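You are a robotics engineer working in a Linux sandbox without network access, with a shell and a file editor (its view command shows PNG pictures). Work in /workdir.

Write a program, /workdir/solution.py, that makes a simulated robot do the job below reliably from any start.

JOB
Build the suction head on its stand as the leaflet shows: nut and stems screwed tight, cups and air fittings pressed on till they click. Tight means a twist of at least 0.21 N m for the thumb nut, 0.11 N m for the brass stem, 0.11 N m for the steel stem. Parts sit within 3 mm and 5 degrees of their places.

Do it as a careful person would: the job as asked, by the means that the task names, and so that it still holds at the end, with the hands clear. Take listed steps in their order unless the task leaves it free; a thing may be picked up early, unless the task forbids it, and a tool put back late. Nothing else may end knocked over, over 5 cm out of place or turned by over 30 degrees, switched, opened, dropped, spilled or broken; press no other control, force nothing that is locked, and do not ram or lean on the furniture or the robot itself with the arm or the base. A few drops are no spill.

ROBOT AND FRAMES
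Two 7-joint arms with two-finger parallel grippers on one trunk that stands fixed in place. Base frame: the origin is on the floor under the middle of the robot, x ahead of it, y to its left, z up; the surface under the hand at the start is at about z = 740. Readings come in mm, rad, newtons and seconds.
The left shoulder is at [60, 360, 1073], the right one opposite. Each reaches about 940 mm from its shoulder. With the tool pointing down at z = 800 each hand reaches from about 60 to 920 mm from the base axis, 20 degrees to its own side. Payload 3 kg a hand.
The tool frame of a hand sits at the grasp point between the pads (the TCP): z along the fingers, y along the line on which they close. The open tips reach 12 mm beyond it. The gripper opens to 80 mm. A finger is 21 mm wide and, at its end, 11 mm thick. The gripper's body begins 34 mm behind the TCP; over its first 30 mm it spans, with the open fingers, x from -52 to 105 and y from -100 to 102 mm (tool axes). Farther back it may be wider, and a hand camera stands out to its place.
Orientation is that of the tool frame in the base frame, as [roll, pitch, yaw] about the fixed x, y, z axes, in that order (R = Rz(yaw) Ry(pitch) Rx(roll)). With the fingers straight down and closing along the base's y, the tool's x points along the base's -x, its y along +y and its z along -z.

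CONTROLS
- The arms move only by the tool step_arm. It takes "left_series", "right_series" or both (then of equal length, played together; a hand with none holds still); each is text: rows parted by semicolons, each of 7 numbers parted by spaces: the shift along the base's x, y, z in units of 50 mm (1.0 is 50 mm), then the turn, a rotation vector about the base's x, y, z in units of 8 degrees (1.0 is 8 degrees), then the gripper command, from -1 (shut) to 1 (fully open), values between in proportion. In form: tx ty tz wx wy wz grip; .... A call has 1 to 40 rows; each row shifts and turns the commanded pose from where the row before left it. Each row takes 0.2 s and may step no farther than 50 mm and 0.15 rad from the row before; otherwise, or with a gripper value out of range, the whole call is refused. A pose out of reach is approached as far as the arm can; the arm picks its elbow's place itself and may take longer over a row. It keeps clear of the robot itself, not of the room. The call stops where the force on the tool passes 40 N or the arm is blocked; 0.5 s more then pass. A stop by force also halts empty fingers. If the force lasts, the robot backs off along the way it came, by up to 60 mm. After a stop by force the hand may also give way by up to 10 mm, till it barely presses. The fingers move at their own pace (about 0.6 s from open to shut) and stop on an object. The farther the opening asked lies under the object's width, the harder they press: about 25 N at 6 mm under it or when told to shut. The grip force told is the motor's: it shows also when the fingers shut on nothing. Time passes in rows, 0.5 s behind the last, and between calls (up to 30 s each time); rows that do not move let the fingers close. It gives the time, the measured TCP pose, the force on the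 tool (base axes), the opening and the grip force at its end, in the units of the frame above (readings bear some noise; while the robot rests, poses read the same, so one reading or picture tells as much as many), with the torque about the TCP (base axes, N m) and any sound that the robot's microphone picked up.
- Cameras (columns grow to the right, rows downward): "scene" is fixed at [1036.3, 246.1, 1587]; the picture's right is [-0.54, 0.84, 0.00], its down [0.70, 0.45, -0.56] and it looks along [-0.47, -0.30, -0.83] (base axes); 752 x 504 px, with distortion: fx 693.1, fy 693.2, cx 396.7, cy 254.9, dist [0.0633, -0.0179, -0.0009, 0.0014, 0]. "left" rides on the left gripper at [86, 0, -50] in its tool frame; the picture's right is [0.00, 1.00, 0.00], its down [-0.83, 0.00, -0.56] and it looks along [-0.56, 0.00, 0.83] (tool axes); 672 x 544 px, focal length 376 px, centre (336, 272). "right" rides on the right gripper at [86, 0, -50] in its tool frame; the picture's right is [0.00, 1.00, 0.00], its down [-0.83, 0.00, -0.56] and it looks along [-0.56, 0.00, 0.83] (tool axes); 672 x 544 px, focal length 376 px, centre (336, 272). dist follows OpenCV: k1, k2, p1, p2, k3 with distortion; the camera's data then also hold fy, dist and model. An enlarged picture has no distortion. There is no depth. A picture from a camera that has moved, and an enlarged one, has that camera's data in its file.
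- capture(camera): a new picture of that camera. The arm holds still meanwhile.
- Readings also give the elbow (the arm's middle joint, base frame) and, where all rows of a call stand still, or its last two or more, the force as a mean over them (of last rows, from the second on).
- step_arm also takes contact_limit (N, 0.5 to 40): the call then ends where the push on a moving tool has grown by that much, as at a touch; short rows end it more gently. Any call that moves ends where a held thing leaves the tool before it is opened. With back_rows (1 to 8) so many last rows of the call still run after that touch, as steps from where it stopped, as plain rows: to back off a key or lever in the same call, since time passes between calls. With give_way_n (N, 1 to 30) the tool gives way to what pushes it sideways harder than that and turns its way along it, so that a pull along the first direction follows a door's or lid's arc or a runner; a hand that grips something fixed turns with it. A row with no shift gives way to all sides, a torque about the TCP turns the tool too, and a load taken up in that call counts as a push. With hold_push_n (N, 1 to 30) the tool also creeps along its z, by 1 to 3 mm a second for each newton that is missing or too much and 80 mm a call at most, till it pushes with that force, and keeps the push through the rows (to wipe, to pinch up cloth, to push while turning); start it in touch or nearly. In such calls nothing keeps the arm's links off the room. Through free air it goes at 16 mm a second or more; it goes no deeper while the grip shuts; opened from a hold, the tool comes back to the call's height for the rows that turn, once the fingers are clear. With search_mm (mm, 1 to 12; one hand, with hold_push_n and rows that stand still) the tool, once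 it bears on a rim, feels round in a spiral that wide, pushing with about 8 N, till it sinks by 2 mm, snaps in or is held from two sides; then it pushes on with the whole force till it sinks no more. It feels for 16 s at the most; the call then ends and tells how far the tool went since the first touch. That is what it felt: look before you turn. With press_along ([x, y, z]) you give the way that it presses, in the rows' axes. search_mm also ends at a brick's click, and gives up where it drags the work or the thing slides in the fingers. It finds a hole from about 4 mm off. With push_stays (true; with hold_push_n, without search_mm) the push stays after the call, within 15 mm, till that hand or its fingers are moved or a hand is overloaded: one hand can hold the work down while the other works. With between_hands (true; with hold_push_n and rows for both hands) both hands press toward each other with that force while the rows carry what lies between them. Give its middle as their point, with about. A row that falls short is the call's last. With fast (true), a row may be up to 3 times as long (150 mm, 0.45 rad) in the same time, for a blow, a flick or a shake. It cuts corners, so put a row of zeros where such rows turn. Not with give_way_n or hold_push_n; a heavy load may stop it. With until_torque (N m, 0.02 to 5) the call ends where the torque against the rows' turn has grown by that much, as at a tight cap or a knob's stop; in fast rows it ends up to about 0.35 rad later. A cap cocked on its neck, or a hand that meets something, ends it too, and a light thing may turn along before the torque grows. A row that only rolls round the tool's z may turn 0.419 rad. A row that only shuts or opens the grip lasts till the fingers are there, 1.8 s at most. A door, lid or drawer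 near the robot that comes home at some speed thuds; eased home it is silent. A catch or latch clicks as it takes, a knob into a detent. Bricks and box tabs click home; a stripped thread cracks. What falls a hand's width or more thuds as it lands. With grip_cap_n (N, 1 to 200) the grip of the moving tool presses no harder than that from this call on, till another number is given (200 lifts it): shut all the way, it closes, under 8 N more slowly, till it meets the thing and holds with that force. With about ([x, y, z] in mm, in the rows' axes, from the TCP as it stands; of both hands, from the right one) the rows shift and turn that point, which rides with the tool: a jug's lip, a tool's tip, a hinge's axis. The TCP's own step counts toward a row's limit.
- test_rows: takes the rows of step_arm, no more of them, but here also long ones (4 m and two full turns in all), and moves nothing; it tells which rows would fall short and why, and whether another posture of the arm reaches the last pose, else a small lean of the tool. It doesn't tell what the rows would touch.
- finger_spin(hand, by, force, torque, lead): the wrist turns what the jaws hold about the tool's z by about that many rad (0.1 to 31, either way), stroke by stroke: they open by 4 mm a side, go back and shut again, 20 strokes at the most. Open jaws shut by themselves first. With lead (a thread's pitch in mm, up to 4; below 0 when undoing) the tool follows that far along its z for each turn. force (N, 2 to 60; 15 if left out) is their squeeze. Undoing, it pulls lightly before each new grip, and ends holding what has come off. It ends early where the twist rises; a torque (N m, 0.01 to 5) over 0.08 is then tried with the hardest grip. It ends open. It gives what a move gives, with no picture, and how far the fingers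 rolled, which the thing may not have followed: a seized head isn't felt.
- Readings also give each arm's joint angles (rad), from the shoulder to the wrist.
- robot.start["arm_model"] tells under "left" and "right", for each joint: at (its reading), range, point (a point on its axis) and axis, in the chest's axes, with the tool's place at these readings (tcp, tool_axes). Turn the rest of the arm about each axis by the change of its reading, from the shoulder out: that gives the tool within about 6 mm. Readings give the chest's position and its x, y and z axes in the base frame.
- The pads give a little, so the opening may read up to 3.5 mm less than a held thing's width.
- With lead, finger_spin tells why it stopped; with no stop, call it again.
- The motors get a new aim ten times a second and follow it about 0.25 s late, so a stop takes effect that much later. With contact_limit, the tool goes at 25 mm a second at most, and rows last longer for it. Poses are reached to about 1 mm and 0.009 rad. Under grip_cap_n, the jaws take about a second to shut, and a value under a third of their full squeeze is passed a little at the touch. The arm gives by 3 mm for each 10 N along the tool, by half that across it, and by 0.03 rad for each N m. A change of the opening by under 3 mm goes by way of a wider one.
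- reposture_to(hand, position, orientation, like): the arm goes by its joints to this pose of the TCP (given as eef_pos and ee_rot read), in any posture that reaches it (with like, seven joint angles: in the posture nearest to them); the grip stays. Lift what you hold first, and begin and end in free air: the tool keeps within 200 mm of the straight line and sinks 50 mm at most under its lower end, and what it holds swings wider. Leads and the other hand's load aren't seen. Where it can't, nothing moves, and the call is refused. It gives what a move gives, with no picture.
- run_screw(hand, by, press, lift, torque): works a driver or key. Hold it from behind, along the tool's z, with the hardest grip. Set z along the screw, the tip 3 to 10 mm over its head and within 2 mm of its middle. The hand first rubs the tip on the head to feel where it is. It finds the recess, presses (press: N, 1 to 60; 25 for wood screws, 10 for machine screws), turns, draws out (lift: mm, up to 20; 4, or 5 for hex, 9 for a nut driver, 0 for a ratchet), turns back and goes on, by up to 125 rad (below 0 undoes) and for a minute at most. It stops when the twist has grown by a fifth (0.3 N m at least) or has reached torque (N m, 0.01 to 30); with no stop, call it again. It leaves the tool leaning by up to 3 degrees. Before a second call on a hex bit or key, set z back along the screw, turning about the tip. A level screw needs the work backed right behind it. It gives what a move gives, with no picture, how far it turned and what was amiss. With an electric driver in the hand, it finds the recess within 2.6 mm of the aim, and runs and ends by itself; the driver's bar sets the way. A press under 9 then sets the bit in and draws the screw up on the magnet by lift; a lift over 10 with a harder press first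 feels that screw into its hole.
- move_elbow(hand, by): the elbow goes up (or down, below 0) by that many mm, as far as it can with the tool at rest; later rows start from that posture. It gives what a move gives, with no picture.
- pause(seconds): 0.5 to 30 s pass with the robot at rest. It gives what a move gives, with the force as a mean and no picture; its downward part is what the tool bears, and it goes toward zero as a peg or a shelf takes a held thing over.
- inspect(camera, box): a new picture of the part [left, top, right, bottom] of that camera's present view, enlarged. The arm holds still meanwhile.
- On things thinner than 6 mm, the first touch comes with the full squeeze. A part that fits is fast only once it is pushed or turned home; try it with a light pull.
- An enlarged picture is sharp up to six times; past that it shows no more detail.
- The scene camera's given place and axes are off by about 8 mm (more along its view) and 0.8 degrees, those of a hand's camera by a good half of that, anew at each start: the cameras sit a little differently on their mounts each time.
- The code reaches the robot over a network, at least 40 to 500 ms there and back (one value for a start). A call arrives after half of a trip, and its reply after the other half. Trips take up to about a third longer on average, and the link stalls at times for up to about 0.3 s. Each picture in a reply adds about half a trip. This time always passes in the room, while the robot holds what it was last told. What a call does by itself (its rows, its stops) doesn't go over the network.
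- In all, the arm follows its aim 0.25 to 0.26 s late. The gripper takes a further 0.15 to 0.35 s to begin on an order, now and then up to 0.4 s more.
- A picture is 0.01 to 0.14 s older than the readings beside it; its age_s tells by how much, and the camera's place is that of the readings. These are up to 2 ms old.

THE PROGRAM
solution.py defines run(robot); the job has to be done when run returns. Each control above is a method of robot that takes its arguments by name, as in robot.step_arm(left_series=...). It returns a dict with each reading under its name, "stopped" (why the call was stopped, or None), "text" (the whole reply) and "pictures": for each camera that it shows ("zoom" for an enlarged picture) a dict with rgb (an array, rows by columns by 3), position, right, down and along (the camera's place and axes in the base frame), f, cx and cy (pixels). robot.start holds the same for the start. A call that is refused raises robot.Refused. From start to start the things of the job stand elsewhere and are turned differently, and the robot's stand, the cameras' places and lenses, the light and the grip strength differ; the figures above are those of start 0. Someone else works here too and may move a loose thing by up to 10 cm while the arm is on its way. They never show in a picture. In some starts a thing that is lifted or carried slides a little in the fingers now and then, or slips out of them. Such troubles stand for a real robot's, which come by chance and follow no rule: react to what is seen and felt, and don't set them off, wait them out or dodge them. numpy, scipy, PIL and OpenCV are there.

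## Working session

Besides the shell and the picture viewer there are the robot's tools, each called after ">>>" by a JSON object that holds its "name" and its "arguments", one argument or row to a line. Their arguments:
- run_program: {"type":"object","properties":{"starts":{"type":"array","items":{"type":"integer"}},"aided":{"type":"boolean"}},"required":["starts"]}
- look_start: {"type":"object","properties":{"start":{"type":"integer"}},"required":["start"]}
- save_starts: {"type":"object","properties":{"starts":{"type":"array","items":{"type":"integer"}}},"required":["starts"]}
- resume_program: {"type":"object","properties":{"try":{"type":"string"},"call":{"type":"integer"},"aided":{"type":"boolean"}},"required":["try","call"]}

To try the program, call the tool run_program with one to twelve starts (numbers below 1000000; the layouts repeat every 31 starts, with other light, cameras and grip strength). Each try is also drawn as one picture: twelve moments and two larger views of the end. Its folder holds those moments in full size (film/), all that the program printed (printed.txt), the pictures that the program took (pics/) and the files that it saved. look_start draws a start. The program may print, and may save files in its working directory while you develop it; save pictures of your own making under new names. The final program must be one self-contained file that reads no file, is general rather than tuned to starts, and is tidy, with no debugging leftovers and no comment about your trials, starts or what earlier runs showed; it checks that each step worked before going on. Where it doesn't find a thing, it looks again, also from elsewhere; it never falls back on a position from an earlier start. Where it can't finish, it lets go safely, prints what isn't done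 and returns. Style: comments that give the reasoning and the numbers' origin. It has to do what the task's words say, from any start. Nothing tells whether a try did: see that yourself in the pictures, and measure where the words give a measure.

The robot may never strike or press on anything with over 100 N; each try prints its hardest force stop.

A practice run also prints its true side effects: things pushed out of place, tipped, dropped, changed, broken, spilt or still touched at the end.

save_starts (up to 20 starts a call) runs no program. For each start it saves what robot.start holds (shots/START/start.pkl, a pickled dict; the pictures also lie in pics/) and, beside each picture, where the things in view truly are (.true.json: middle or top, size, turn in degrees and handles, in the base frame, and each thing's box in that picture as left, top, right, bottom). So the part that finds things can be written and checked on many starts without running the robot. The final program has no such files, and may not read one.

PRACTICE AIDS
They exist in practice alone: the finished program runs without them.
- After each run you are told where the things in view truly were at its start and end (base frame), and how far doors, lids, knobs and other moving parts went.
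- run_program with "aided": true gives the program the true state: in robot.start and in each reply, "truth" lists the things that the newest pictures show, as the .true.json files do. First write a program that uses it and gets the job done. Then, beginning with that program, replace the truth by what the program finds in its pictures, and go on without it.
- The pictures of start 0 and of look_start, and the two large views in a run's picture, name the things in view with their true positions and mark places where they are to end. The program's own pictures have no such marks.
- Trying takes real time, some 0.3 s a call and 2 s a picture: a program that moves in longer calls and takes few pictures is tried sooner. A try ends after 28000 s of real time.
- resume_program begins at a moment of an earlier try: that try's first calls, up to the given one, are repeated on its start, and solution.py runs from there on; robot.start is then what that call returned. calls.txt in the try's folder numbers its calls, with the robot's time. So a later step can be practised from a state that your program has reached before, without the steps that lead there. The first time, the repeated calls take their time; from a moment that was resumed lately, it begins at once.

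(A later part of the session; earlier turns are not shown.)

```bash
cd /workdir; cat src/50_space.py src/55_bench.py
```

```text
# ---------------------------------------------------------------------------
# Free space: how near a pose comes to things, and ways from one pose to another.
# ---------------------------------------------------------------------------

class Space:
    """What one arm has to keep clear of, as it is known now."""

    FAR = 30.0  # gaps are told up to this width
    LOW = 78.0  # this height clears any loose part (64 mm at most), also one that isn't where it was seen
    TRAVEL_GAP = 20.0  # over half a row's step, so that nothing is passed through between two rows

    def __init__(self, bench, arm, things=None, around=None):
        """The other arm counts as at home: it is sent there before this one moves."""
        self.arm, self.table, self.leaflet, self.stand = arm, bench.table, bench.leaflet, bench.stand
        self.cloud = np.concatenate([thing.cloud for thing in things or bench.things()])
        self.tops = np.concatenate([thing.cloud[::3] for thing in things or bench.things() if thing is not bench.leaflet])
        if around is not None:
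            self.cloud = self.cloud[np.linalg.norm(self.cloud[:, :2] - around[:2], axis=1) < 230]
        other = bench.other(arm)
        self.balls, self.radii, _ = other.joints.body(other.joints.solve(bench.home(other)))

    def hand_gap(self, tool, width, most=FAR):
        hand = Hand(width)
        return min(hand.lowest(tool) - self.table, hand.gap(tool, self.cloud, most))

    def thing_gap(self, thing):
        return min(self.FAR, thing.gap(self.cloud), thing.cloud[:, 2].min() - self.table)

    def arm_gap(self, angles):
        centres, radii, count = self.arm.joints.body(angles)
        apart = np.linalg.norm(centres[:, None] - self.balls, axis=2) - radii[:, None] - self.radii
        wall = WALL - self.stand.pose.into(centres)[:, 1] - radii
        gaps = [apart.min(), wall.min()]
        for centre, radius, leaflet in zip(centres[:count], radii, self.leaflet.distance(centres[:count])):
            gaps += [leaflet - radius, centre[2] - radius - self.table]
            if centre[2] - radius < self.table + 170:  # the finished head is 143 mm high
                gaps.append(np.linalg.norm(self.tops - centre, axis=1).min() - radius)
        return min(gaps)

    def arm_room(self, tool):
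        """How far the arm keeps from the wall, the things on the bench and the other arm; below 0 if out of reach."""
        angles = self.arm.joints.solve(tool) if self.arm.joints.may_reach(tool) else None
        return -1.0 if angles is None else self.arm_gap(angles)

    def reaches(self, tool):
        return self.arm_room(tool) > 8

    def gap(self, tool):
        """For the hand as it is now, with its load."""
        gap = self.hand_gap(tool, max(self.arm.width, self.arm.order))
        return min(gap, self.thing_gap(Thing(self.arm.load.shape, tool @ self.arm.hold))) if self.arm.load else gap

    def allows(self, poses, onward=None):
        """Straight above its two ends a way may pass close to things. The elbow drifts along it,
        and has to end so that the arm has room at the onward pose too."""
        ends = [(end, min(6, self.gap(end) - 1)) for end in (self.arm.pose, poses[-1])]
        angles = self.arm.angles
        arm_gap = min(5, self.arm_gap(angles) - 1)
        for pose in poses:
            angles = self.arm.joints.solve(pose, angles)
            need = min(gap + 0.3 * length((pose.p - end.p)[:2]) + 40 * length(turn_of(pose.R @ end.R.T)) for end, gap in ends)
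            if angles is None or self.arm_gap(angles) < arm_gap or self.gap(pose) < min(need, self.TRAVEL_GAP):
                return False
        angles = self.arm.joints.solve(onward, angles) if onward else angles
        return not onward or angles is not None and self.arm_gap(angles) > 6

    def lowest(self, tool):
        """Height of the lowest point of the hand and its load above the table."""
        load = [(tool @ self.arm.hold).out(self.arm.load.shape.cloud)[:, 2].min()] if self.arm.load else []
        return min([Hand(self.arm.width).lowest(tool)] + load) - self.table

    def sagging(self, poses):
        """A load that slips should not fall far, so its way is let down wherever there is room."""
        poses, heights = [self.arm.pose] + poses, []
        for pose in poses:
            least = max(end.p[2] - 0.7 * length((end.p - pose.p)[:2]) for end in (poses[0], poses[-1]))
            while pose.p[2] - 10 > least and self.lowest(pose) - 10 > self.LOW and self.gap(pose.raised(-10)) > self.TRAVEL_GAP + 5:
                pose = pose.raised(-10)
            heights.append(pose.p[2])
        # Rising by 30 mm, a row that goes 36 mm across stays under the 50 mm allowed.
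        rows = np.arange(len(poses))
        heights = (np.array(heights) - 30 * np.abs(rows - rows[:, None])).max(1)
        sagging = [pose.raised(min(0.0, height - pose.p[2])) for pose, height in zip(poses, heights)][1:]
        return sagging if self.allows(sagging) else poses[1:]

    def route(self, goal, onward=None, step=36):
        """Up, across and down, as low as may be."""
        start = self.arm.pose
        for height in (0, self.LOW, 130, 175, 230, 300, 360):
            if height == 0 and length(goal.p[:2] - start.p[:2]) > 30:
                continue
            a, b = (end.raised(max(0.0, height - self.lowest(end))) for end in (start, goal))
            # The last choice is by a place in front of the shoulder, where the wrist is free to turn.
            detour = Pose([520, 130 * self.arm.side, max(a.p[2], b.p[2])], tool_axes(-0.6 * self.arm.side))
            for corners, long_way in (([a, b], False), ([a, b], True), ([a, detour, b], False)):
                legs = zip([start] + corners, corners + [goal])
                poses = [pose for c, d in legs if c is not d and (length(c.p - d.p) > 0.1 or c.R.tolist() != d.R.tolist())
                         for pose in line(c, d, step, long_way and c is a and d is b)]
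                if self.allows(poses or [goal], onward):
                    return self.sagging(poses) if poses and self.arm.load else poses
        return None


# ---------------------------------------------------------------------------
# The bench as it is known, and the looking that keeps it known.
# ---------------------------------------------------------------------------

NO_SHIFT = np.zeros((1, 3))


class Bench:
    # Places and yaws from which a hand's camera, 20 degrees off the vertical, takes in the whole bench.
    # The fingertips then are 360 mm up, a hand's width over the leaflet.
    LOOKOUTS = [([400, -60, 460], 0.0), ([600, 230, 450], -1.57), ([800, -20, 450], -3.13)]

    def __init__(self, robot):
        self.arms = [Arm(robot, "left"), Arm(robot, "right")]
        self.working = self.arms[0]
        self.table = 740.0  # "about", by the task sheet; measured along with the stand
        self.stand = self.tray = self.leaflet = self.mat = None
        self.bare = np.zeros(Chart.GRID.shape[:2], bool)  # where the mat holds nothing but known things
        self.parts = parts_of_the_job()
        self.swing = 0.0  # pins and dowels have play, so the head can swing about its stud by a degree or two
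        self.blocked = []  # tool poses that were tried in vain

    # What is where.

    def other(self, arm):
        return self.arms[arm is self.arms[0]]

    def loose(self):
        return [part for part in self.parts if part.pose and not part.done and all(part is not arm.load for arm in self.arms)]

    def next_part(self):
        return next((part for part in self.parts if not part.done), None)

    def fixed(self):
        return [self.stand, self.tray, self.leaflet] + [part for part in self.parts if part.done]

    def things(self):
        return self.fixed() + self.loose()

    def near(self, thing, within=60):
        return [other for other in self.things() if other is not thing and other.gap(thing.cloud[::5]) < within]

    def seat(self, part):
        return self.stand.pose @ upright([0, 0, 0], self.swing) @ part.seat

    def swung(self, swing):
        self.swing = swing
        for part in self.parts:
            if part.done:
                part.pose = self.seat(part)

    def workplace(self):
        """The mat in front of the leaflet, as far as a tipped hand reaches; parts may overhang its edge."""
        shoulders = np.min([np.linalg.norm((Chart.GRID - arm.joints.shoulder)[..., :2], axis=2) for arm in self.arms], axis=0)
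        return (self.mat > -12) & (self.leaflet.pose.into(Chart.GRID)[..., 1] < 10) & (shoulders < 940)

    def has_failed(self, tool):
        return any(length(tool.p - bad.p) < 12 and abs(tool.R[:, 1] @ bad.R[:, 1]) > 0.9 and tool.axis @ bad.axis > 0.98
                   for bad in self.blocked)

    def toll(self, arm):
        """What it costs a plan to change arms, and to bring in one whose camera isn't checked yet."""
        return 0.4 * (arm is not self.working) + 0.8 * (not arm.camera.known)

    def places(self, part, tilt=0.0, waiting=()):
        """Free places on the mat for a part, as (cost, pose), cheapest first. Good ones are near, well away from other
        things and from the mat's edge, in easy reach of a hand that points down, and a hand's width from parts that wait."""
        def clearance(blocked):
            return ndimage.distance_transform_edt(~blocked) * Chart.CELL

        free = clearance(footprint([thing for thing in self.things() if thing is not part]) | ~(self.bare & self.workplace()))
        prices = 0.04 * np.maximum(0, 35 - free) + 0.03 * np.maximum(0, 55 - clearance(footprint([self.stand]))) \
            + 0.04 * np.maximum(0, 50 - self.mat) + 99 * (free < 10)
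        if waiting:
            prices += 0.03 * np.maximum(0, 110 - clearance(footprint(waiting)))
        spots = Chart.GRID[::8, ::8][free[::8, ::8] > 14] + UP * self.table
        away = np.linalg.norm((spots - part.middle)[:, :2], axis=1)
        reach = np.min([self.toll(arm) + 0.02 * np.maximum(0, np.linalg.norm((spots - arm.joints.shoulder)[:, :2], axis=1) - 700)
                        for arm in self.arms], axis=0)
        places = []
        for yaw in np.arange(0, 6.2, np.pi / 4) if tilt else np.arange(0, part.period, np.pi / 4) if part.period else [0.0]:
            outline = part.resting(np.zeros(3), yaw, tilt).out(part.shape.cloud[::9])
            costs = prices[Chart.cells(spots[:, None] + outline)].max(1) + reach + 0.003 * away + 0.5 * (away < 25)
            for _ in range(3 if tilt or part.period else 8):
                if len(costs) and costs.min() < 99:
                    spot = spots[costs.argmin()]
                    places.append((costs.min(), part.resting(spot, yaw, tilt)))
                    costs[np.linalg.norm(spots - spot, axis=1) < 45] = 99
        return sorted(places, key=lambda place: place[0])

    # Getting about.

    def home(self, arm):
        """High in front of the shoulder, out of the other arm's way. Any nearer, and the elbow would swing outward."""
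        return Pose([540, 360 * arm.side, self.table + 500], tool_axes(0))

    def go(self, arm, goal, onward=None):
        """Brings a hand to a pose by a free way, with the other one at home."""
        self.go_home(self.other(arm))
        self.working = arm
        self.travel(arm, goal, onward)

    def go_over(self, arm, tool, way):
        """To the free end of the way to a tool pose. If the arm can't do that, the next plan avoids the pose."""
        try:
            self.go(arm, tool.shifted(way), tool)
        except NoWay:
            self.blocked.append(tool)
            raise

    def send(self, arm, tool, way, opening):
        """Brings an empty hand to its work; if that is its first, by way of checking its camera."""
        if not arm.camera.known:
            self.calibrate(arm, [])
        arm.order = opening
        self.go_over(arm, tool, way)

    def go_home(self, arm):
        if length(arm.pose.p - self.home(arm).p) > 30:
            self.travel(arm, self.home(arm))

    def travel(self, arm, goal, onward=None):
        poses = Space(self, arm).route(goal, onward)
        if poses is None or (abs(arm.angles[2]) > 0.6 and arm.angles[1] > 0.3):
            # The elbow has drifted to one side; on top, it leaves the arm the most room.
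            arm.call("move_elbow", hand=arm.name, by=100)
            note("elbow", arm.angles, poses is None, arm.stopped)
            poses = Space(self, arm).route(goal, onward)
        if poses is None and self.unwind(arm, goal):
            poses = Space(self, arm).route(goal, onward)
        if poses is None:
            raise NoWay(f"there is no free way for the {arm.name} hand")
        if not arm.follow(poses + [goal]):
            raise Setback(f"the {arm.name} hand was stopped on its way: {arm.stopped}")
        if length(arm.pose.p - goal.p) > 8:
            raise NoWay(f"the {arm.name} hand fell short")

    def unwind(self, arm, goal):
        """The joints drift as the tool turns. High in front of the shoulder there is room to take up
        the usual posture again, if possible with the tool turned as at the goal already."""
        shoulder, space = arm.joints.shoulder * [1, 1, 0], Space(self, arm)
        toward = Pose(shoulder + 540 * level(bearing(goal.p - shoulder)) + UP * (self.table + 370), goal.R)
        for pose in (toward, Pose([540, 150 * arm.side, self.table + 400], tool_axes(-0.6 * arm.side))):
            poses = space.route(pose) if space.reaches(pose) else None
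            if poses is not None and arm.follow(poses + [pose]):
                arm.call("reposture_to", hand=arm.name, position=pose.p.tolist(), like=arm.joints.solve(pose).tolist(),
                         orientation=Rotation.from_matrix(pose.R).as_euler("xyz").tolist())
                note("unwound", arm.angles, arm.pose.p, arm.stopped)
                return True
        return False

    # Looking.

    def lookouts(self, aside=0.0):
        return [staring(np.array(place) + [0, aside, self.table], 0, pitched(yaw, 0.25)) for place, yaw in self.LOOKOUTS]

    def first_look(self, aside):
        """Finds the fixtures and then the parts. Till then the hands stay above anything that a bench may hold."""
        (left, right), views = self.arms, []
        for arm in self.arms:
            arm.move(arm.pose.raised(max(0.0, self.table + 390 - arm.pose.p[2])), 40)
        right.move(self.home(right), 45)
        for pose in self.lookouts(aside)[::-1 if aside > 0 else 1]:
            left.follow(line(left.pose, pose, 45) + [pose] * 2)
            views.append(left.panorama())
        if not (left.camera.balance(views) and self.find_fixtures(views)):
            raise Lost("the stand and the leaflet are nowhere to be seen")
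        self.calibrate(left, views)
        self.survey(views, self.workplace())

    def find_fixtures(self, views):
        camera = views[0].camera
        camera.error = Pose()
        stand = find_stand(views, self.table)
        share = stand and fit_with_camera(stand, views, [15, 15, 4, 0, 0, 0.1], camera)
        note("stand", share)
        leaflet = find_leaflet(views, stand) if stand and share > 0.6 else None
        if leaflet is None:
            return False
        share = fit(leaflet, views, [15, 15, 0, 0, 0, 0.1], (16, 12, 8, 5, 3, 2))
        note("leaflet", share, leaflet.pose.p, leaflet.pose.yaw)
        # Its pale edges tell its place to about 3 mm, and a touch would move it: it counts as standing that much nearer.
        leaflet.pose = leaflet.pose @ Pose([0, -3, 0])
        self.stand, self.leaflet, self.tray = stand, leaflet, Thing(TRAY, stand.pose @ TRAY_ON_BENCH)
        self.table = stand.pose.p[2]
        self.mat = mat_outline(views, self.table)
        return True

    def viewpoint(self, arm, point, distance, yaw, pitch, space):
        """A free pose from which the camera looks at a point, as near to the wish as can be; None if there is none."""
        for more, turned, tipped in sorted(itertools.product((0, 40, 90), np.arange(-3, 3.1, 0.3), (0, 0.3, -0.3, 0.6)),
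                                           key=lambda c: c[0] / 80 + abs(c[1]) + 1.5 * abs(c[2])):
            pose = staring(point, distance + more, pitched(yaw + turned, pitch + tipped))
            if arm.joints.may_reach(pose) and space.lowest(pose) > 85 and space.hand_gap(pose, 80) > 20 \
                    and space.reaches(pose) and in_sight(point[None], (pose @ LENS).p, [self.leaflet])[0]:
                return pose
        return None

    def go_if_free(self, arm, pose):
        """One place to look from is as good as the next, so those without a way to them are left out."""
        arm.order = arm.order if arm.load else 80.0
        try:
            self.go(arm, pose)
        except NoWay:
            return False
        return True

    def calibrate(self, arm, views):
        """The camera's mount is off by some mm. Seen from all round, the stand stays put only if that is allowed for."""
        seat, space = self.stand.pose.out([0, 0, SEAT_TOP]), Space(self, arm)
        ahead = bearing(seat - arm.joints.shoulder)
        first = arm is self.arms[0]
        for yaw, pitch in ((-3.0, 0.0), (-2.0, 0.7), (-1.0, 0.0), (0.2, 0.0), (1.4, 0.5)):
            pose = self.viewpoint(arm, seat, 170, ahead + yaw * arm.side, pitch, space)
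            if pose and self.go_if_free(arm, pose):
                views = views + [arm.view(seat, 110)]
                if not first and len(views) < 4:
                    views.append(arm.view())
        if len(views) < 5 or not (first or arm.camera.balance(views[1:4:2])):
            raise Setback(f"the {arm.name} camera doesn't get to see the stand")
        freedom = [5, 5, 4, 0, 0, 0.02] if first else [0.5, 0.5, 0.3, 0, 0, 0.002]
        stand, others = Thing(STAND, self.stand.pose), self.near(self.stand)
        if not first:
            fit_with_camera(stand, views, freedom, arm.camera, others)
        share = fit(stand, views, freedom, (4, 3, 2, 1.5, 1, 0.7, 0.5, 0.4), others, [arm.camera])
        note("calibrated", arm.name, share, stand.pose.p, stand.pose.yaw, arm.camera.shift, arm.camera.error.p)
        if share < 0.6:
            raise Setback(f"the {arm.name} camera's pictures of the stand don't agree")
        arm.camera.known, self.stand.pose = True, stand.pose
        self.table = self.stand.pose.p[2]
        self.tray.pose = self.stand.pose @ TRAY_ON_BENCH

    def views_of(self, spot, distance, size):
        """Pictures of a place, so many mm across, from up to three sides; by the other arm if this one can't get there."""
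        views = []
        for arm in sorted(self.arms, key=self.toll):
            ahead, space = bearing(spot - arm.joints.shoulder), Space(self, arm)
            for yaw in (-2.7, -1.0, 0.7)[::-1 if arm.angles[6] > -0.8 else 1]:
                pose = self.viewpoint(arm, spot, distance, ahead + yaw * arm.side, 0.15, space)
                if pose and not arm.camera.known:
                    self.calibrate(arm, [])
                if pose and self.go_if_free(arm, pose):
                    views.append(arm.view(spot, size))
            if views:
                break
        return views

    def stand_on_support(self, part):
        """A part that stands has its foot at the height of what is under it, which is known better than pictures tell."""
        if part.pose.tilt < 0.01:
            plumb = part.pose.out(part.shape.middle * [1, 1, 0]) + UP * np.arange(5, -5, -0.1)[:, None]
            solid = np.min([plumb[:, 2] - self.table] + [thing.distance(plumb) for thing in self.near(part, 10)], axis=0) < 0.05
            if solid.any() and not solid[0]:
                part.pose = part.pose.raised(plumb[solid.argmax(), 2] - part.pose.p[2])

    def survey(self, views, region):
        """Forgets the parts in the region that are no longer where they were, and looks for all that are missing:
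        the plain ones first, so that they are ruled out for the rest."""
        if not views:
            raise NoWay("no hand gets to where it could look")
        for part in self.loose():
            if region[Chart.cells(part.middle)] \
                    and best_match(part.shape, [part.pose], square(3, 1.5), views, 2, self.near(part))[0] < 0.65 * part.sure:
                note("gone", part.name)
                part.forget()
        for part in (self.parts[k] for k in (2, 0, 1, 4, 5, 8, 7, 9, 10, 6, 3)):
            if part.pose is None:
                score, pose = Finder(views, self.things(), self.table, region).search(part)
                note("search", part.name, score, pose and pose.p, pose and pose.tilt)
                if score > 0.8 * part.sure:
                    part.pose = pose
                    self.stand_on_support(part)
        seen = Chart.layers(views, "mat", self.table).max(0)
        bare = ndimage.binary_closing((seen.filled(0) > 0.5) | footprint(self.things(), 8), iterations=3)
        self.bare = np.where(region & ~np.ma.getmaskarray(seen), bare, self.bare)

    def look_round(self, spot):
        """Someone may move a thing by 100 mm (task sheet); one that fell seldom gets farther."""
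        spot = np.array([*spot[:2], self.table + 15])
        views = self.views_of(spot, 280, 320)
        if views:
            self.survey(views, self.workplace() & (np.linalg.norm((Chart.GRID - spot)[..., :2], axis=2) < 135))

    def look_all_over(self):
        arm = self.arms[0]
        self.survey([arm.panorama() for pose in self.lookouts() if self.go_if_free(arm, pose)], self.workplace())

    def find_at_seat(self, part, views):
        """Looks for a part on or in its seat, anywhere from home to just about to enter."""
        seat, others = self.seat(part), [other for other in self.fixed() if other is not part]
        poses = [seat @ upright([0, 0, 0], yaw) for yaw in (np.arange(0, np.pi, 0.2) if part.period == np.pi else [0.0])]
        shifts = np.concatenate([square(3, 1.5) + UP * height for height in np.arange(0, part.entry + 2, 1.5)])
        thing = Thing(part.shape, best_match(part.shape, poses, shifts, views, 2, others)[1])
        share = fit(thing, views, [1.5, 1.5, 2, 0, 0, 0.05 * bool(part.period)], others=others)
        score = likeness(thing, NO_SHIFT, views, 1, others)[0]
        note("at seat?", part.name, thing.pose.p - seat.p, wrap(thing.pose.yaw - seat.yaw), share, score)
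        return thing.pose if score > 0.7 * part.sure and share > 0.55 else None

    def at_seat(self, part):
        off = part.pose.p - self.seat(part).p
        return part.pose.tilt < 0.01 and length(off[:2]) < 5 and -3 < off[2] < part.entry + 3

    def seek(self, part):
        """Looks where it was last, then all over, then at one piece of the bench after the other from nearer by."""
        seated = Thing(part.shape, self.seat(part))
        if part.last_place is not None and length((part.last_place - seated.middle)[:2]) < 25:
            part.pose = self.find_at_seat(part, self.views_of(seated.middle, 190, 2.2 * part.shape.radius + 40))
        if part.last_place is not None and part.pose is None:
            self.look_round(part.last_place)
        if part.pose is None:
            self.look_all_over()
        for spot in Chart.GRID[20::85, 20::85][ndimage.binary_dilation(self.workplace(), iterations=20)[20::85, 20::85]]:
            if part.pose is None:
                self.look_round(spot)
        if part.pose is None:
            raise Lost(f"the {part.name} is nowhere to be seen")

    def examine(self, part):
        """How a part lies that doesn't stand has to be measured from close by and from several sides."""
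        views = self.views_of(part.middle, 170 + part.shape.radius, 2.2 * part.shape.radius + 40)
        others, before = self.near(part), part.pose
        part.pose = best_match(part.shape, [part.pose], square(6, 1.5), views, 2, others)[1]
        share = fit(part, views, [3, 3, 3, 0.2, 0.2, 0.2], (3, 2, 1.5, 1, 0.7, 0.5, 0.4), others)
        score = likeness(part, NO_SHIFT, views, 1, others)[0]
        note("examined", part.name, part.pose.p - before.p, before.tilt, part.pose.tilt, share, score)
        part.examined = True
        if score < 0.7 * part.sure:
            part.miss()
```

```bash
cd /workdir; cat src/60_grips.py src/25_parts.py
```

```text
# ---------------------------------------------------------------------------
# Choosing a grip that is free both where the part is and where it is to go.
# ---------------------------------------------------------------------------

HOVER = 50.0  # so far above a grip the camera has the part near the middle of its picture


class Grip:
    """The tool's pose on a part that has spin 0, and the width between the pads."""

    def __init__(self, local, width, cost, along=0.0, thin=False):
        self.local, self.width, self.cost, self.along, self.thin = local, width, cost, along, thin
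        self.endwise = abs(local.R[2, 1]) > 0.5

    def tool(self, pose, spin):
        return pose @ upright([self.along, 0, 0], spin) @ self.local

    def suits(self, part):
        """The pads meet the part before anything else of the hand does, and cover enough of it."""
        points = self.tool(Pose(), np.pi / 2 * (part.shape is FLANGE)).into(part.shape.cloud)
        touching = np.abs(np.abs(points[:, 1]) - self.width / 2) < 1.0
        held = points[touching & under_pads(points, 2.5), 1]
        return held.min(initial=0) < 0 < held.max(initial=0) and Hand(self.width + 4).gap(Pose(), points, 5) > 1


def under_pads(points, margin):
    return (np.abs(points[:, 0]) < 10.5 - margin) & (points[:, 2] > -5.5 + margin) & (points[:, 2] < 12 - margin)


def band_grip(band, pitch, offset, cost):
    """The pads on one of a part's bands, the hand tipped about the closing line and set off to one side."""
    along, lowest, width = band
    tool, heights = Pose([offset, 0, 0], pitched(0, pitch)), np.arange(-20, 20, 0.1)
    tool = tool.raised(lowest - heights[under_pads(tool.into(heights[:, None] * UP), 0)].min(initial=20))
    if abs(pitch) < 1.2:
        # A tipped finger's corner must stay above what the part stands on.
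        tool = tool.raised(max(0.0, 1.3 - Hand(0).lowest(tool, fingers_only=True)))
    return Grip(tool, width, cost, along, 0 < lowest < 2)


@functools.lru_cache(None)
def band_grips(part, pitches, offsets=(0, 3, -3, 6, -6, 8, -8, 9.5, -9.5, 11, -11)):
    """Cheapest first. Tipped with the camera's side up, the hand has more room and a steeper view than the other way."""
    grips = [band_grip(band, pitch, offset, 0.5 * rank + 2.5 * abs(pitch) + 0.3 * (pitch < 0) + 0.12 * abs(offset))
             for (rank, band), pitch, offset in itertools.product(enumerate(part.bands), pitches, offsets)
             if (band[1] < 0) == (abs(pitch) > np.pi / 2)]
    return sorted((grip for grip in grips if grip.suits(part)), key=lambda grip: grip.cost)


@functools.lru_cache(None)
def end_grips(part):
    """A lying part between its two ends, for where there is no room beside it."""
    height = part.shape.cloud[:, 2].max()
    grips = [Grip(Pose([above, aside, height / 2], [[0, 0, -1], [-side, 0, 0], [0, side, 0]]), height, 3 + 0.12 * (above + abs(aside)))
             for above, aside, side in itertools.product((0, 3, 5, 7, 9), (0, 4, -4, 8, -8), (1, -1))]
    return sorted((grip for grip in grips if grip.suits(part)), key=lambda grip: grip.cost)


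def mounting_grips(part):
    """What is screwed on has to lie along the tool's z. Between the cups only a hand tipped far over has room."""
    if part.twist:
        return band_grips(part, (0,), (0,))
    return band_grips(part, (0, 0.15, -0.15, 0.3, -0.3, 0.45) + (0.85, 0.95, 1.05) * (part.shape is FITTING))


def moving_grips(part):
    """To set a lying part up, the hand is tipped one way as it takes it and the other way as it sets it down."""
    if part.pose.tilt < 0.5:
        return band_grips(part, (0, 0.15, -0.15, 0.3, -0.3, 0.45, -0.45, 0.6, 0.75, 0.9))
    grips = band_grips(part, tuple(side * pitch for pitch in np.arange(0.3, 2.9, 0.05) for side in (1, -1)))
    return grips + end_grips(part) if part.pose.lying else grips


# The hand at one end of a plan: turned by spin about the part's axis, and opened so far. The way is the shift
# from there to free air: it goes up, and then perhaps out to the side.
Stance = collections.namedtuple("Stance", "cost spin opening way")


class Plan:
    """Which arm takes a part with which grip, and how it stands at the part and at the goal."""

    def __init__(self, arm, grip, take, leave, goal, skew=0.0):
        self.arm, self.grip, self.take, self.leave, self.goal, self.skew = arm, grip, take, leave, goal, skew
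        self.cost = grip.cost + take.cost + leave.cost

    def turned(self, pose):
        """The part's pose at a goal: it is turned about its axis by what the two stances differ."""
        return pose @ upright([0, 0, 0], self.leave.spin - self.take.spin)


def shifts_along(way):
    """The gap to what a part stands on is left aside by counting from 4 mm up."""
    up, out = way * UP, way * [1, 1, 0]
    return [UP * height for height in (4, 15, 28) if height < way[2]] \
        + [up + out * share for share in ((0, 0.15, 0.3, 0.6, 1) if out.any() else (0,))]


class Planner:
    SPINS = np.arange(24) * np.pi / 12

    def __init__(self, bench, part, things=None):
        self.bench, self.part = bench, part
        self.things = [thing for thing in things or bench.things() if thing is not part]
        # The same questions come up again and again.
        self.space, self.room, self.best_stance = map(functools.lru_cache(None), (self.space, self.room, self.best_stance))
        # Where there is no room to grip a lying rod square, the fingers may turn it as they shut. A disc would turn away.
        skews = (0.3, -0.3, 0.5, -0.5) if part.pose.lying and part.shape in (BRASS_STEM, STEEL_STEM, FITTING) else ()
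        self.skews = {part.pose: 0.0} | {part.skewed(skew): skew for skew in skews}
        self.screens = [thing for thing in self.things if thing.gap(part.cloud[::9]) < 70]

    def spins(self, grip, pose):
        """The tool arm is gripped across; a part that doesn't stand is gripped with the closing line level."""
        if self.part.shape is ARM:
            return [0.0, np.pi]
        if abs(np.sin(pose.tilt)) < 0.25:
            return [] if grip.endwise else self.SPINS
        return bearing(pose.R[2]) + np.array([0, 0.3, -0.3, 0.6, -0.6] if grip.endwise else [0, np.pi])

    def space(self, arm, pose):
        return Space(self.bench, arm, self.things, pose.p)

    def ways(self, tool):
        """With their prices: straight up; or, for a hand tipped by over 45 degrees, just off the seat and then back."""
        yield 0.0, UP * max(HOVER, self.part.entry + 15)
        if tool.axis[2] > -0.7:
            yield 1.0, UP * (self.part.entry + 4) - 70 * unit(tool.axis * [1, 1, 0])

    def room(self, grip, pose, spin):
        """The stance with the most room for the hand and the part on their way; None where there is none."""
        space, tool, skew, found = self.space(self.bench.working, pose), grip.tool(pose, spin), self.skews.get(pose), []
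        cloud = self.part.cloud if skew else pose.out(self.part.shape.cloud)
        for play, price in ((14, 0.6), (22, 0.3), (32, 0)) if skew else ((4, 1.5), (7, 0.6), (14, 0)):
            opening = min(grip.width + play, 80)
            if space.hand_gap(tool, opening, 2) < 1.0:
                break
            for toll, way in self.ways(tool):
                shifts = shifts_along(way)
                gap = min(space.hand_gap(tool.shifted(shift), opening, 6) for shift in shifts)
                own = min(Hand(opening).gap(tool.shifted(shift), cloud, 3.5) for shift in [0 * UP] + shifts[:3])
                if gap > 1.2 and own > 1.5 and all(Thing(self.part.shape, pose.shifted(shift)).gap(space.cloud) > -1
                                                   for shift in shifts if shift[2] > self.part.entry + 3):
                    found.append(Stance(price + toll + 0.4 * max(0, 5 - min(gap, own + 2)), spin, opening, way))
                    break
        best = min(found, key=lambda stance: stance.cost, default=None)
        if best and skew is not None:
            # Before it is taken, the part is to be seen from the way's end.
            seen = in_sight(cloud[::len(cloud) // 20], (tool.shifted(best.way) @ LENS).p, self.screens).mean()
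            best = best._replace(cost=best.cost + 4 * max(0.0, 0.8 - seen))
        return best

    def best_stance(self, arm, grip, pose, spins=None):
        """The best way for this arm to have the part there, at one of the spins or at any; None if there is none."""
        choices, best = [], None
        for spin in spins or self.spins(grip, pose):
            tool = grip.tool(pose, spin)
            if tool.axis[2] < -0.3 and arm.joints.may_reach(tool) and not self.bench.has_failed(tool):
                # The middle of the wrist's range lies 0.78 rad to the inside of the arm's direction.
                aside = wrap(yaw_and_lean(tool.R)[0] - bearing(tool.p - arm.joints.shoulder) + 0.78 * arm.side)
                # The camera is best on the side of the tool arm's hub.
                blind = self.part.shape is ARM and abs(wrap(spin)) > 1
                choices.append((0.06 * aside ** 2 + 0.5 * (1 + tool.axis[2]) + 0.3 * blind, spin, tool))
        for cost, spin, tool in sorted(choices, key=lambda choice: choice[0]):
            space = self.space(arm, pose)
            stance = None if best and cost >= best.cost - 0.05 else self.room(grip, pose, spin)
            if stance and (not best or cost + stance.cost < best.cost):
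                # The elbow may drift, so an arm that passes within 35 mm of things costs more.
                room = space.arm_room(tool)
                cost += stance.cost + 0.04 * max(0.0, 35 - room)
                if room > 8 and (not best or cost < best.cost) and space.reaches(tool.shifted(stance.way).raised(30)):
                    best = stance._replace(cost=cost)
        return best

    def clears_table(self, grip, pose):
        """A quick first test, which holds for any place on the table."""
        tools = (grip.tool(pose, spin) for spin in self.spins(grip, pose)[:5])
        return any(tool.axis[2] < -0.3 and Hand(grip.width + 4).lowest(tool) > self.bench.table + 1 for tool in tools)

    def can_hold(self, grips, pose, dearest=np.inf):
        stances = (self.best_stance(arm, grip, pose) for grip in grips for arm in self.bench.arms)
        return any(stance and stance.cost < dearest for stance in stances)

    def leave(self, arm, grip, spin, goals, dearest=np.inf):
        """The cheapest of the goals for a part held like that, as (stance, goal); None if there is none."""
        best = None
        for cost, goal in goals:
            if cost < dearest - 0.2:
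                # With holes to line up, the turn at the goal follows from the turn at the start.
                keyed = self.part.period and goal.tilt < 0.01
                stance = self.best_stance(arm, grip, goal, tuple(spin + np.arange(0, 6.2, self.part.period)) if keyed else None)
                if stance and cost + stance.cost < dearest:
                    dearest = cost + stance.cost
                    best = (stance._replace(cost=dearest), goal)
        return best

    def plan(self, grips, goals):
        """The cheapest plan to bring the part to one of the goals, given as (cost, pose); None if there is none."""
        grips = [grip for grip in grips if goals and self.clears_table(grip, self.part.pose) and self.clears_table(grip, goals[0][1])]
        for start, skew in self.skews.items() if grips else ():
            free = not skew or Thing(self.part.shape, start.raised(3)).gap(self.space(self.bench.working, start).cloud) > 0
            plan = self.plan_from(start, grips, goals) if free else None
            if plan:
                return plan
        return None

    def plan_from(self, start, grips, goals):
        best, least = None, min(cost for cost, _ in goals)
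        for grip, arm in itertools.product(grips, self.bench.arms):
            toll = self.bench.toll(arm)
            spare = best.cost - grip.cost - toll if best else np.inf
            # A single goal is the seat. There is least room there, so it is tried first.
            if spare < least + 0.3 or len(goals) == 1 and not self.part.period and not self.leave(arm, grip, 0, goals, spare):
                continue
            for spins in [(spin,) for spin in self.spins(grip, start)] if self.part.period else [None]:
                take = spare > least + 0.3 and self.best_stance(arm, grip, start, spins)
                leave = take and self.leave(arm, grip, take.spin, goals, spare - take.cost)
                if leave:
                    best = Plan(arm, grip, take._replace(cost=take.cost + toll), *leave, self.skews.get(start, 0.0))
                    spare = best.cost - grip.cost - toll
        return best


    # Where no grip is free, the shut fingers push the part over the mat to where one is.

    def pushed(self, point, push):
        """Where the part gets. Pushed off its middle, it turns too: its friction is spread over its whole face."""
        points = self.part.pose.out(self.part.shape.points)
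        centre, spread = points.mean(0), points[:, :2].var(0).sum()
        lever = np.cross(point - centre, unit(push))[2]
        share = spread / (spread + lever ** 2)
        return self.part.pose.turned(UP * share * length(push) * lever / spread, centre).shifted(push * share)

    def pusher(self, point, push):
        """An arm, and its pose 5 mm short of the part with the tips 3 mm over the table; None where there is no room."""
        hand, cloud = Hand(0), self.part.cloud
        for pitch, spin, arm in itertools.product((0, 0.3, -0.3, 0.6), np.arange(4) * np.pi / 2, sorted(self.bench.arms, key=self.bench.toll)):
            tool, space = Pose(point, pitched(bearing(push) + spin, pitch)), self.space(arm, self.part.pose)
            tool = tool.raised(cloud[:, 2].min() + 3 - hand.lowest(tool))
            while min(hand.gap(tool.raised(height), cloud, 6) for height in (0, 15, 30)) < 5:
                tool = tool.shifted(-unit(push))
            shifts = shifts_along(UP * HOVER) + [push * share for share in np.linspace(0, 1, 7)]
            if not self.bench.has_failed(tool) and all(space.hand_gap(tool.shifted(shift), 0, 3) > 2 for shift in shifts) \
                    and all(space.reaches(tool.shifted(shift)) for shift in (0 * UP, push, UP * 80)):
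                return arm, tool
        return None

    def shove(self):
        """The shortest push after which the part can be gripped, as (arm, tool, push, goal); None if there is none."""
        part, cloud = self.part, self.space(self.bench.working, self.part.pose).cloud
        centre, gap = part.pose.out(part.shape.points.mean(0)), min(5, part.gap(cloud) - 0.5)
        lines, alone = [(centre, level(angle)) for angle in self.SPINS], Planner(self.bench, part, self.bench.fixed())
        if part.shape is ARM:
            lines = [(centre + part.pose.R[:, 0] * along, part.pose.R[:, 1] * side) for along in (0, -30, -55, 30, 60) for side in (1, -1)]
        for distance, (point, way) in itertools.product((30, 45, 60, 80), lines):
            poses = [self.pushed(point, way * distance * share) for share in (0.2, 0.4, 0.6, 0.8, 1)]
            if all(Thing(part.shape, pose).gap(cloud) > gap for pose in poses) and self.bench.mat[Chart.cells(poses[-1].p)] > 25:
                pusher = self.pusher(point, way * (distance + 5))
                if pusher and alone.can_hold(moving_grips(part), poses[-2], 3.5):
                    return *pusher, way * (distance + 5), poses[-1]
        return None

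class Part(Thing):
    """A loose part. Its pose is None while it isn't known.

    seat: where its foot belongs, from the middle of the stand's seat at table height.
    cue: the colour by which it is spotted, and that patch's height and size.
    sure: the likeness that only the part itself reaches; it is lower for parts with faint edges.
    bands: where it can be gripped, best first, as (x, lowest point of the pads on it, width);
        those that begin below 0 are for when it is upside down.
    entry: how far it goes on or in, and how much of that it has to be screwed or pressed.
    period: the turn about its axis after which it is the same again; 0 for any turn.
    topples: the tilts (degrees) at which it can lie, other than upright.
    twist: how tight it is to be screwed (N m). clicks: it is pressed on."""

    def __init__(self, name, shape, seat, cue, sure, bands, entry, period=0.0, topples=(), twist=None, clicks=False):
        super().__init__(shape, None)
        self.name, self.seat, self.cue, self.sure, self.bands = name, Pose(seat), cue, sure, bands
        (self.entry, self.driven), self.period, self.topples = entry, period, np.radians(topples)
        self.twist, self.clicks = twist, clicks
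        # Let go at less than this tilt, it drops onto its foot: 0.6 of the angle at which it would tip over.
        self.leeway = 0.6 * np.arctan2(np.abs(shape.cloud[shape.cloud[:, 2] < 0.1, 1]).max(), shape.middle[2])
        self.done = False
        self.clicked = False  # heard since it was last lifted
        self.examined = False  # seen from close by and from several sides since it was last moved
        self.last_place = None  # where to look first once it is lost
        self.misses = []  # places where it was expected, but not seen

    def forget(self):
        if self.pose:
            self.last_place, self.pose = self.middle, None
        self.done = self.examined = False

    def miss(self):
        self.misses.append(self.middle)
        self.forget()

    def skewed(self, skew):
        """Its pose once fingers that shut at an angle to it have turned it where it lies."""
        return self.pose.turned(UP * skew, self.pose.out(UP * self.bands[0][1]))

    def resting(self, spot, yaw, tilt=0.0):
        """Its pose with its middle over a spot and its lowest point at the spot's height."""
        axes = turn(UP * yaw) @ turn([0, tilt, 0])
        middle = axes @ self.shape.middle
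        return Pose(spot - [middle[0], middle[1], (self.shape.cloud @ axes[2]).min()], axes)

    def poses(self, spot, tilts):
        """All the ways it can be turned at those tilts, in steps of 12 to 20 degrees."""
        level_yaws = np.arange(0, self.period, 0.2) if self.period else [0.0]
        return [self.resting(spot, yaw, tilt) for tilt in tilts
                for yaw in (np.arange(18) * np.pi / 9 if 0 < tilt < 3.1 else level_yaws)]


def parts_of_the_job():
    """In the leaflet's order. Each lies on the one before; threads and spigots go into the arm, 72 mm up."""
    # The tool arm balances at x = 67; it tapers, so the pads meet it with their edge nearer to the hub.
    along_arm = [(x, 1.3, 55.7 - 0.157 * x) for x in (67, 77, 57, 88, 46)]
    fitting = dict(shape=FITTING, cue=("blue", 28, 12), sure=0.42, entry=(8, 1.5), topples=(90, 180), clicks=True,
                   bands=[(0, 14, 13.6), (0, 18, 13.6), (0, 10, 13.6), (0, 21, 13.6), (0, -1, 13.6)])
    return [
        Part("tool flange", FLANGE, (0, 0, 30), ("blue", 14, 50), 0.48,
             [(0, 26, 7.8), (0, 37, 7.8), (0, 46, 7.8), (0, 2.5, 55.8)], (8, 0), period=np.pi, topples=(90, 118)),
        Part("spacer", SPACER, (0, 0, 48), ("black", 10, 46), 0.48, [(0, 2.5, 51.8), (0, 7, 51.8)], (46, 0),
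             period=np.pi, topples=(90,)),
        Part("tool arm", ARM, (0, 0, 62), ("pale", 10, 40), 0.48, along_arm, (32, 0), period=2 * np.pi),
        Part("washer", WASHER, (0, 0, 72), ("steel", 7, 28), 0.52, [(0, 1.3, 31.8)], (22, 0), topples=(90,)),
        Part("thumb nut", NUT, (0, 0, 80), ("red", 15, 26), 0.55,
             [(0, 7.5, 29.2), (0, 11, 29.2), (0, -6, 29.2), (0, -9, 29.2)], (13.5, 7), topples=(90, 180, 57), twist=0.21),
        Part("brass stem", BRASS_STEM, (90, 0, 64.3), ("brass", 15, 22), 0.44,
             [(0, 19.5, 21.6), (0, 15, 21.6), (0, 23, 21.6), (0, 10, 21.6)], (7.5, 3.3), topples=(90,), twist=0.11),
        Part("steel stem", STEEL_STEM, (166, 0, 64.3), ("steel", 52, 15), 0.47,
             [(0, 19.5, 17.6), (0, 15, 17.6), (0, 23, 17.6), (0, 10, 17.6)], (7.5, 3.3), topples=(90,), twist=0.11),
        Part("black cup", BLACK_CUP, (90, 0, 117), ("black", 18, 26), 0.53,
             [(0, 13, 33.8), (0, 18, 33.8), (0, -3, 28.6), (0, -6, 28.6)], (7.6, 4), topples=(68, 180), clicks=True),
        Part("orange cup", ORANGE_CUP, (166, 0, 117), ("orange", 17, 20), 0.53,
             [(0, 13, 23.8), (0, 18, 23.8), (0, -3, 20), (0, -6, 20)], (7.6, 4), topples=(80, 180), clicks=True),
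        Part("inner air fitting", seat=(52, 0, 64), **fitting),
        Part("outer air fitting", seat=(128, 0, 64), **fitting)]
```

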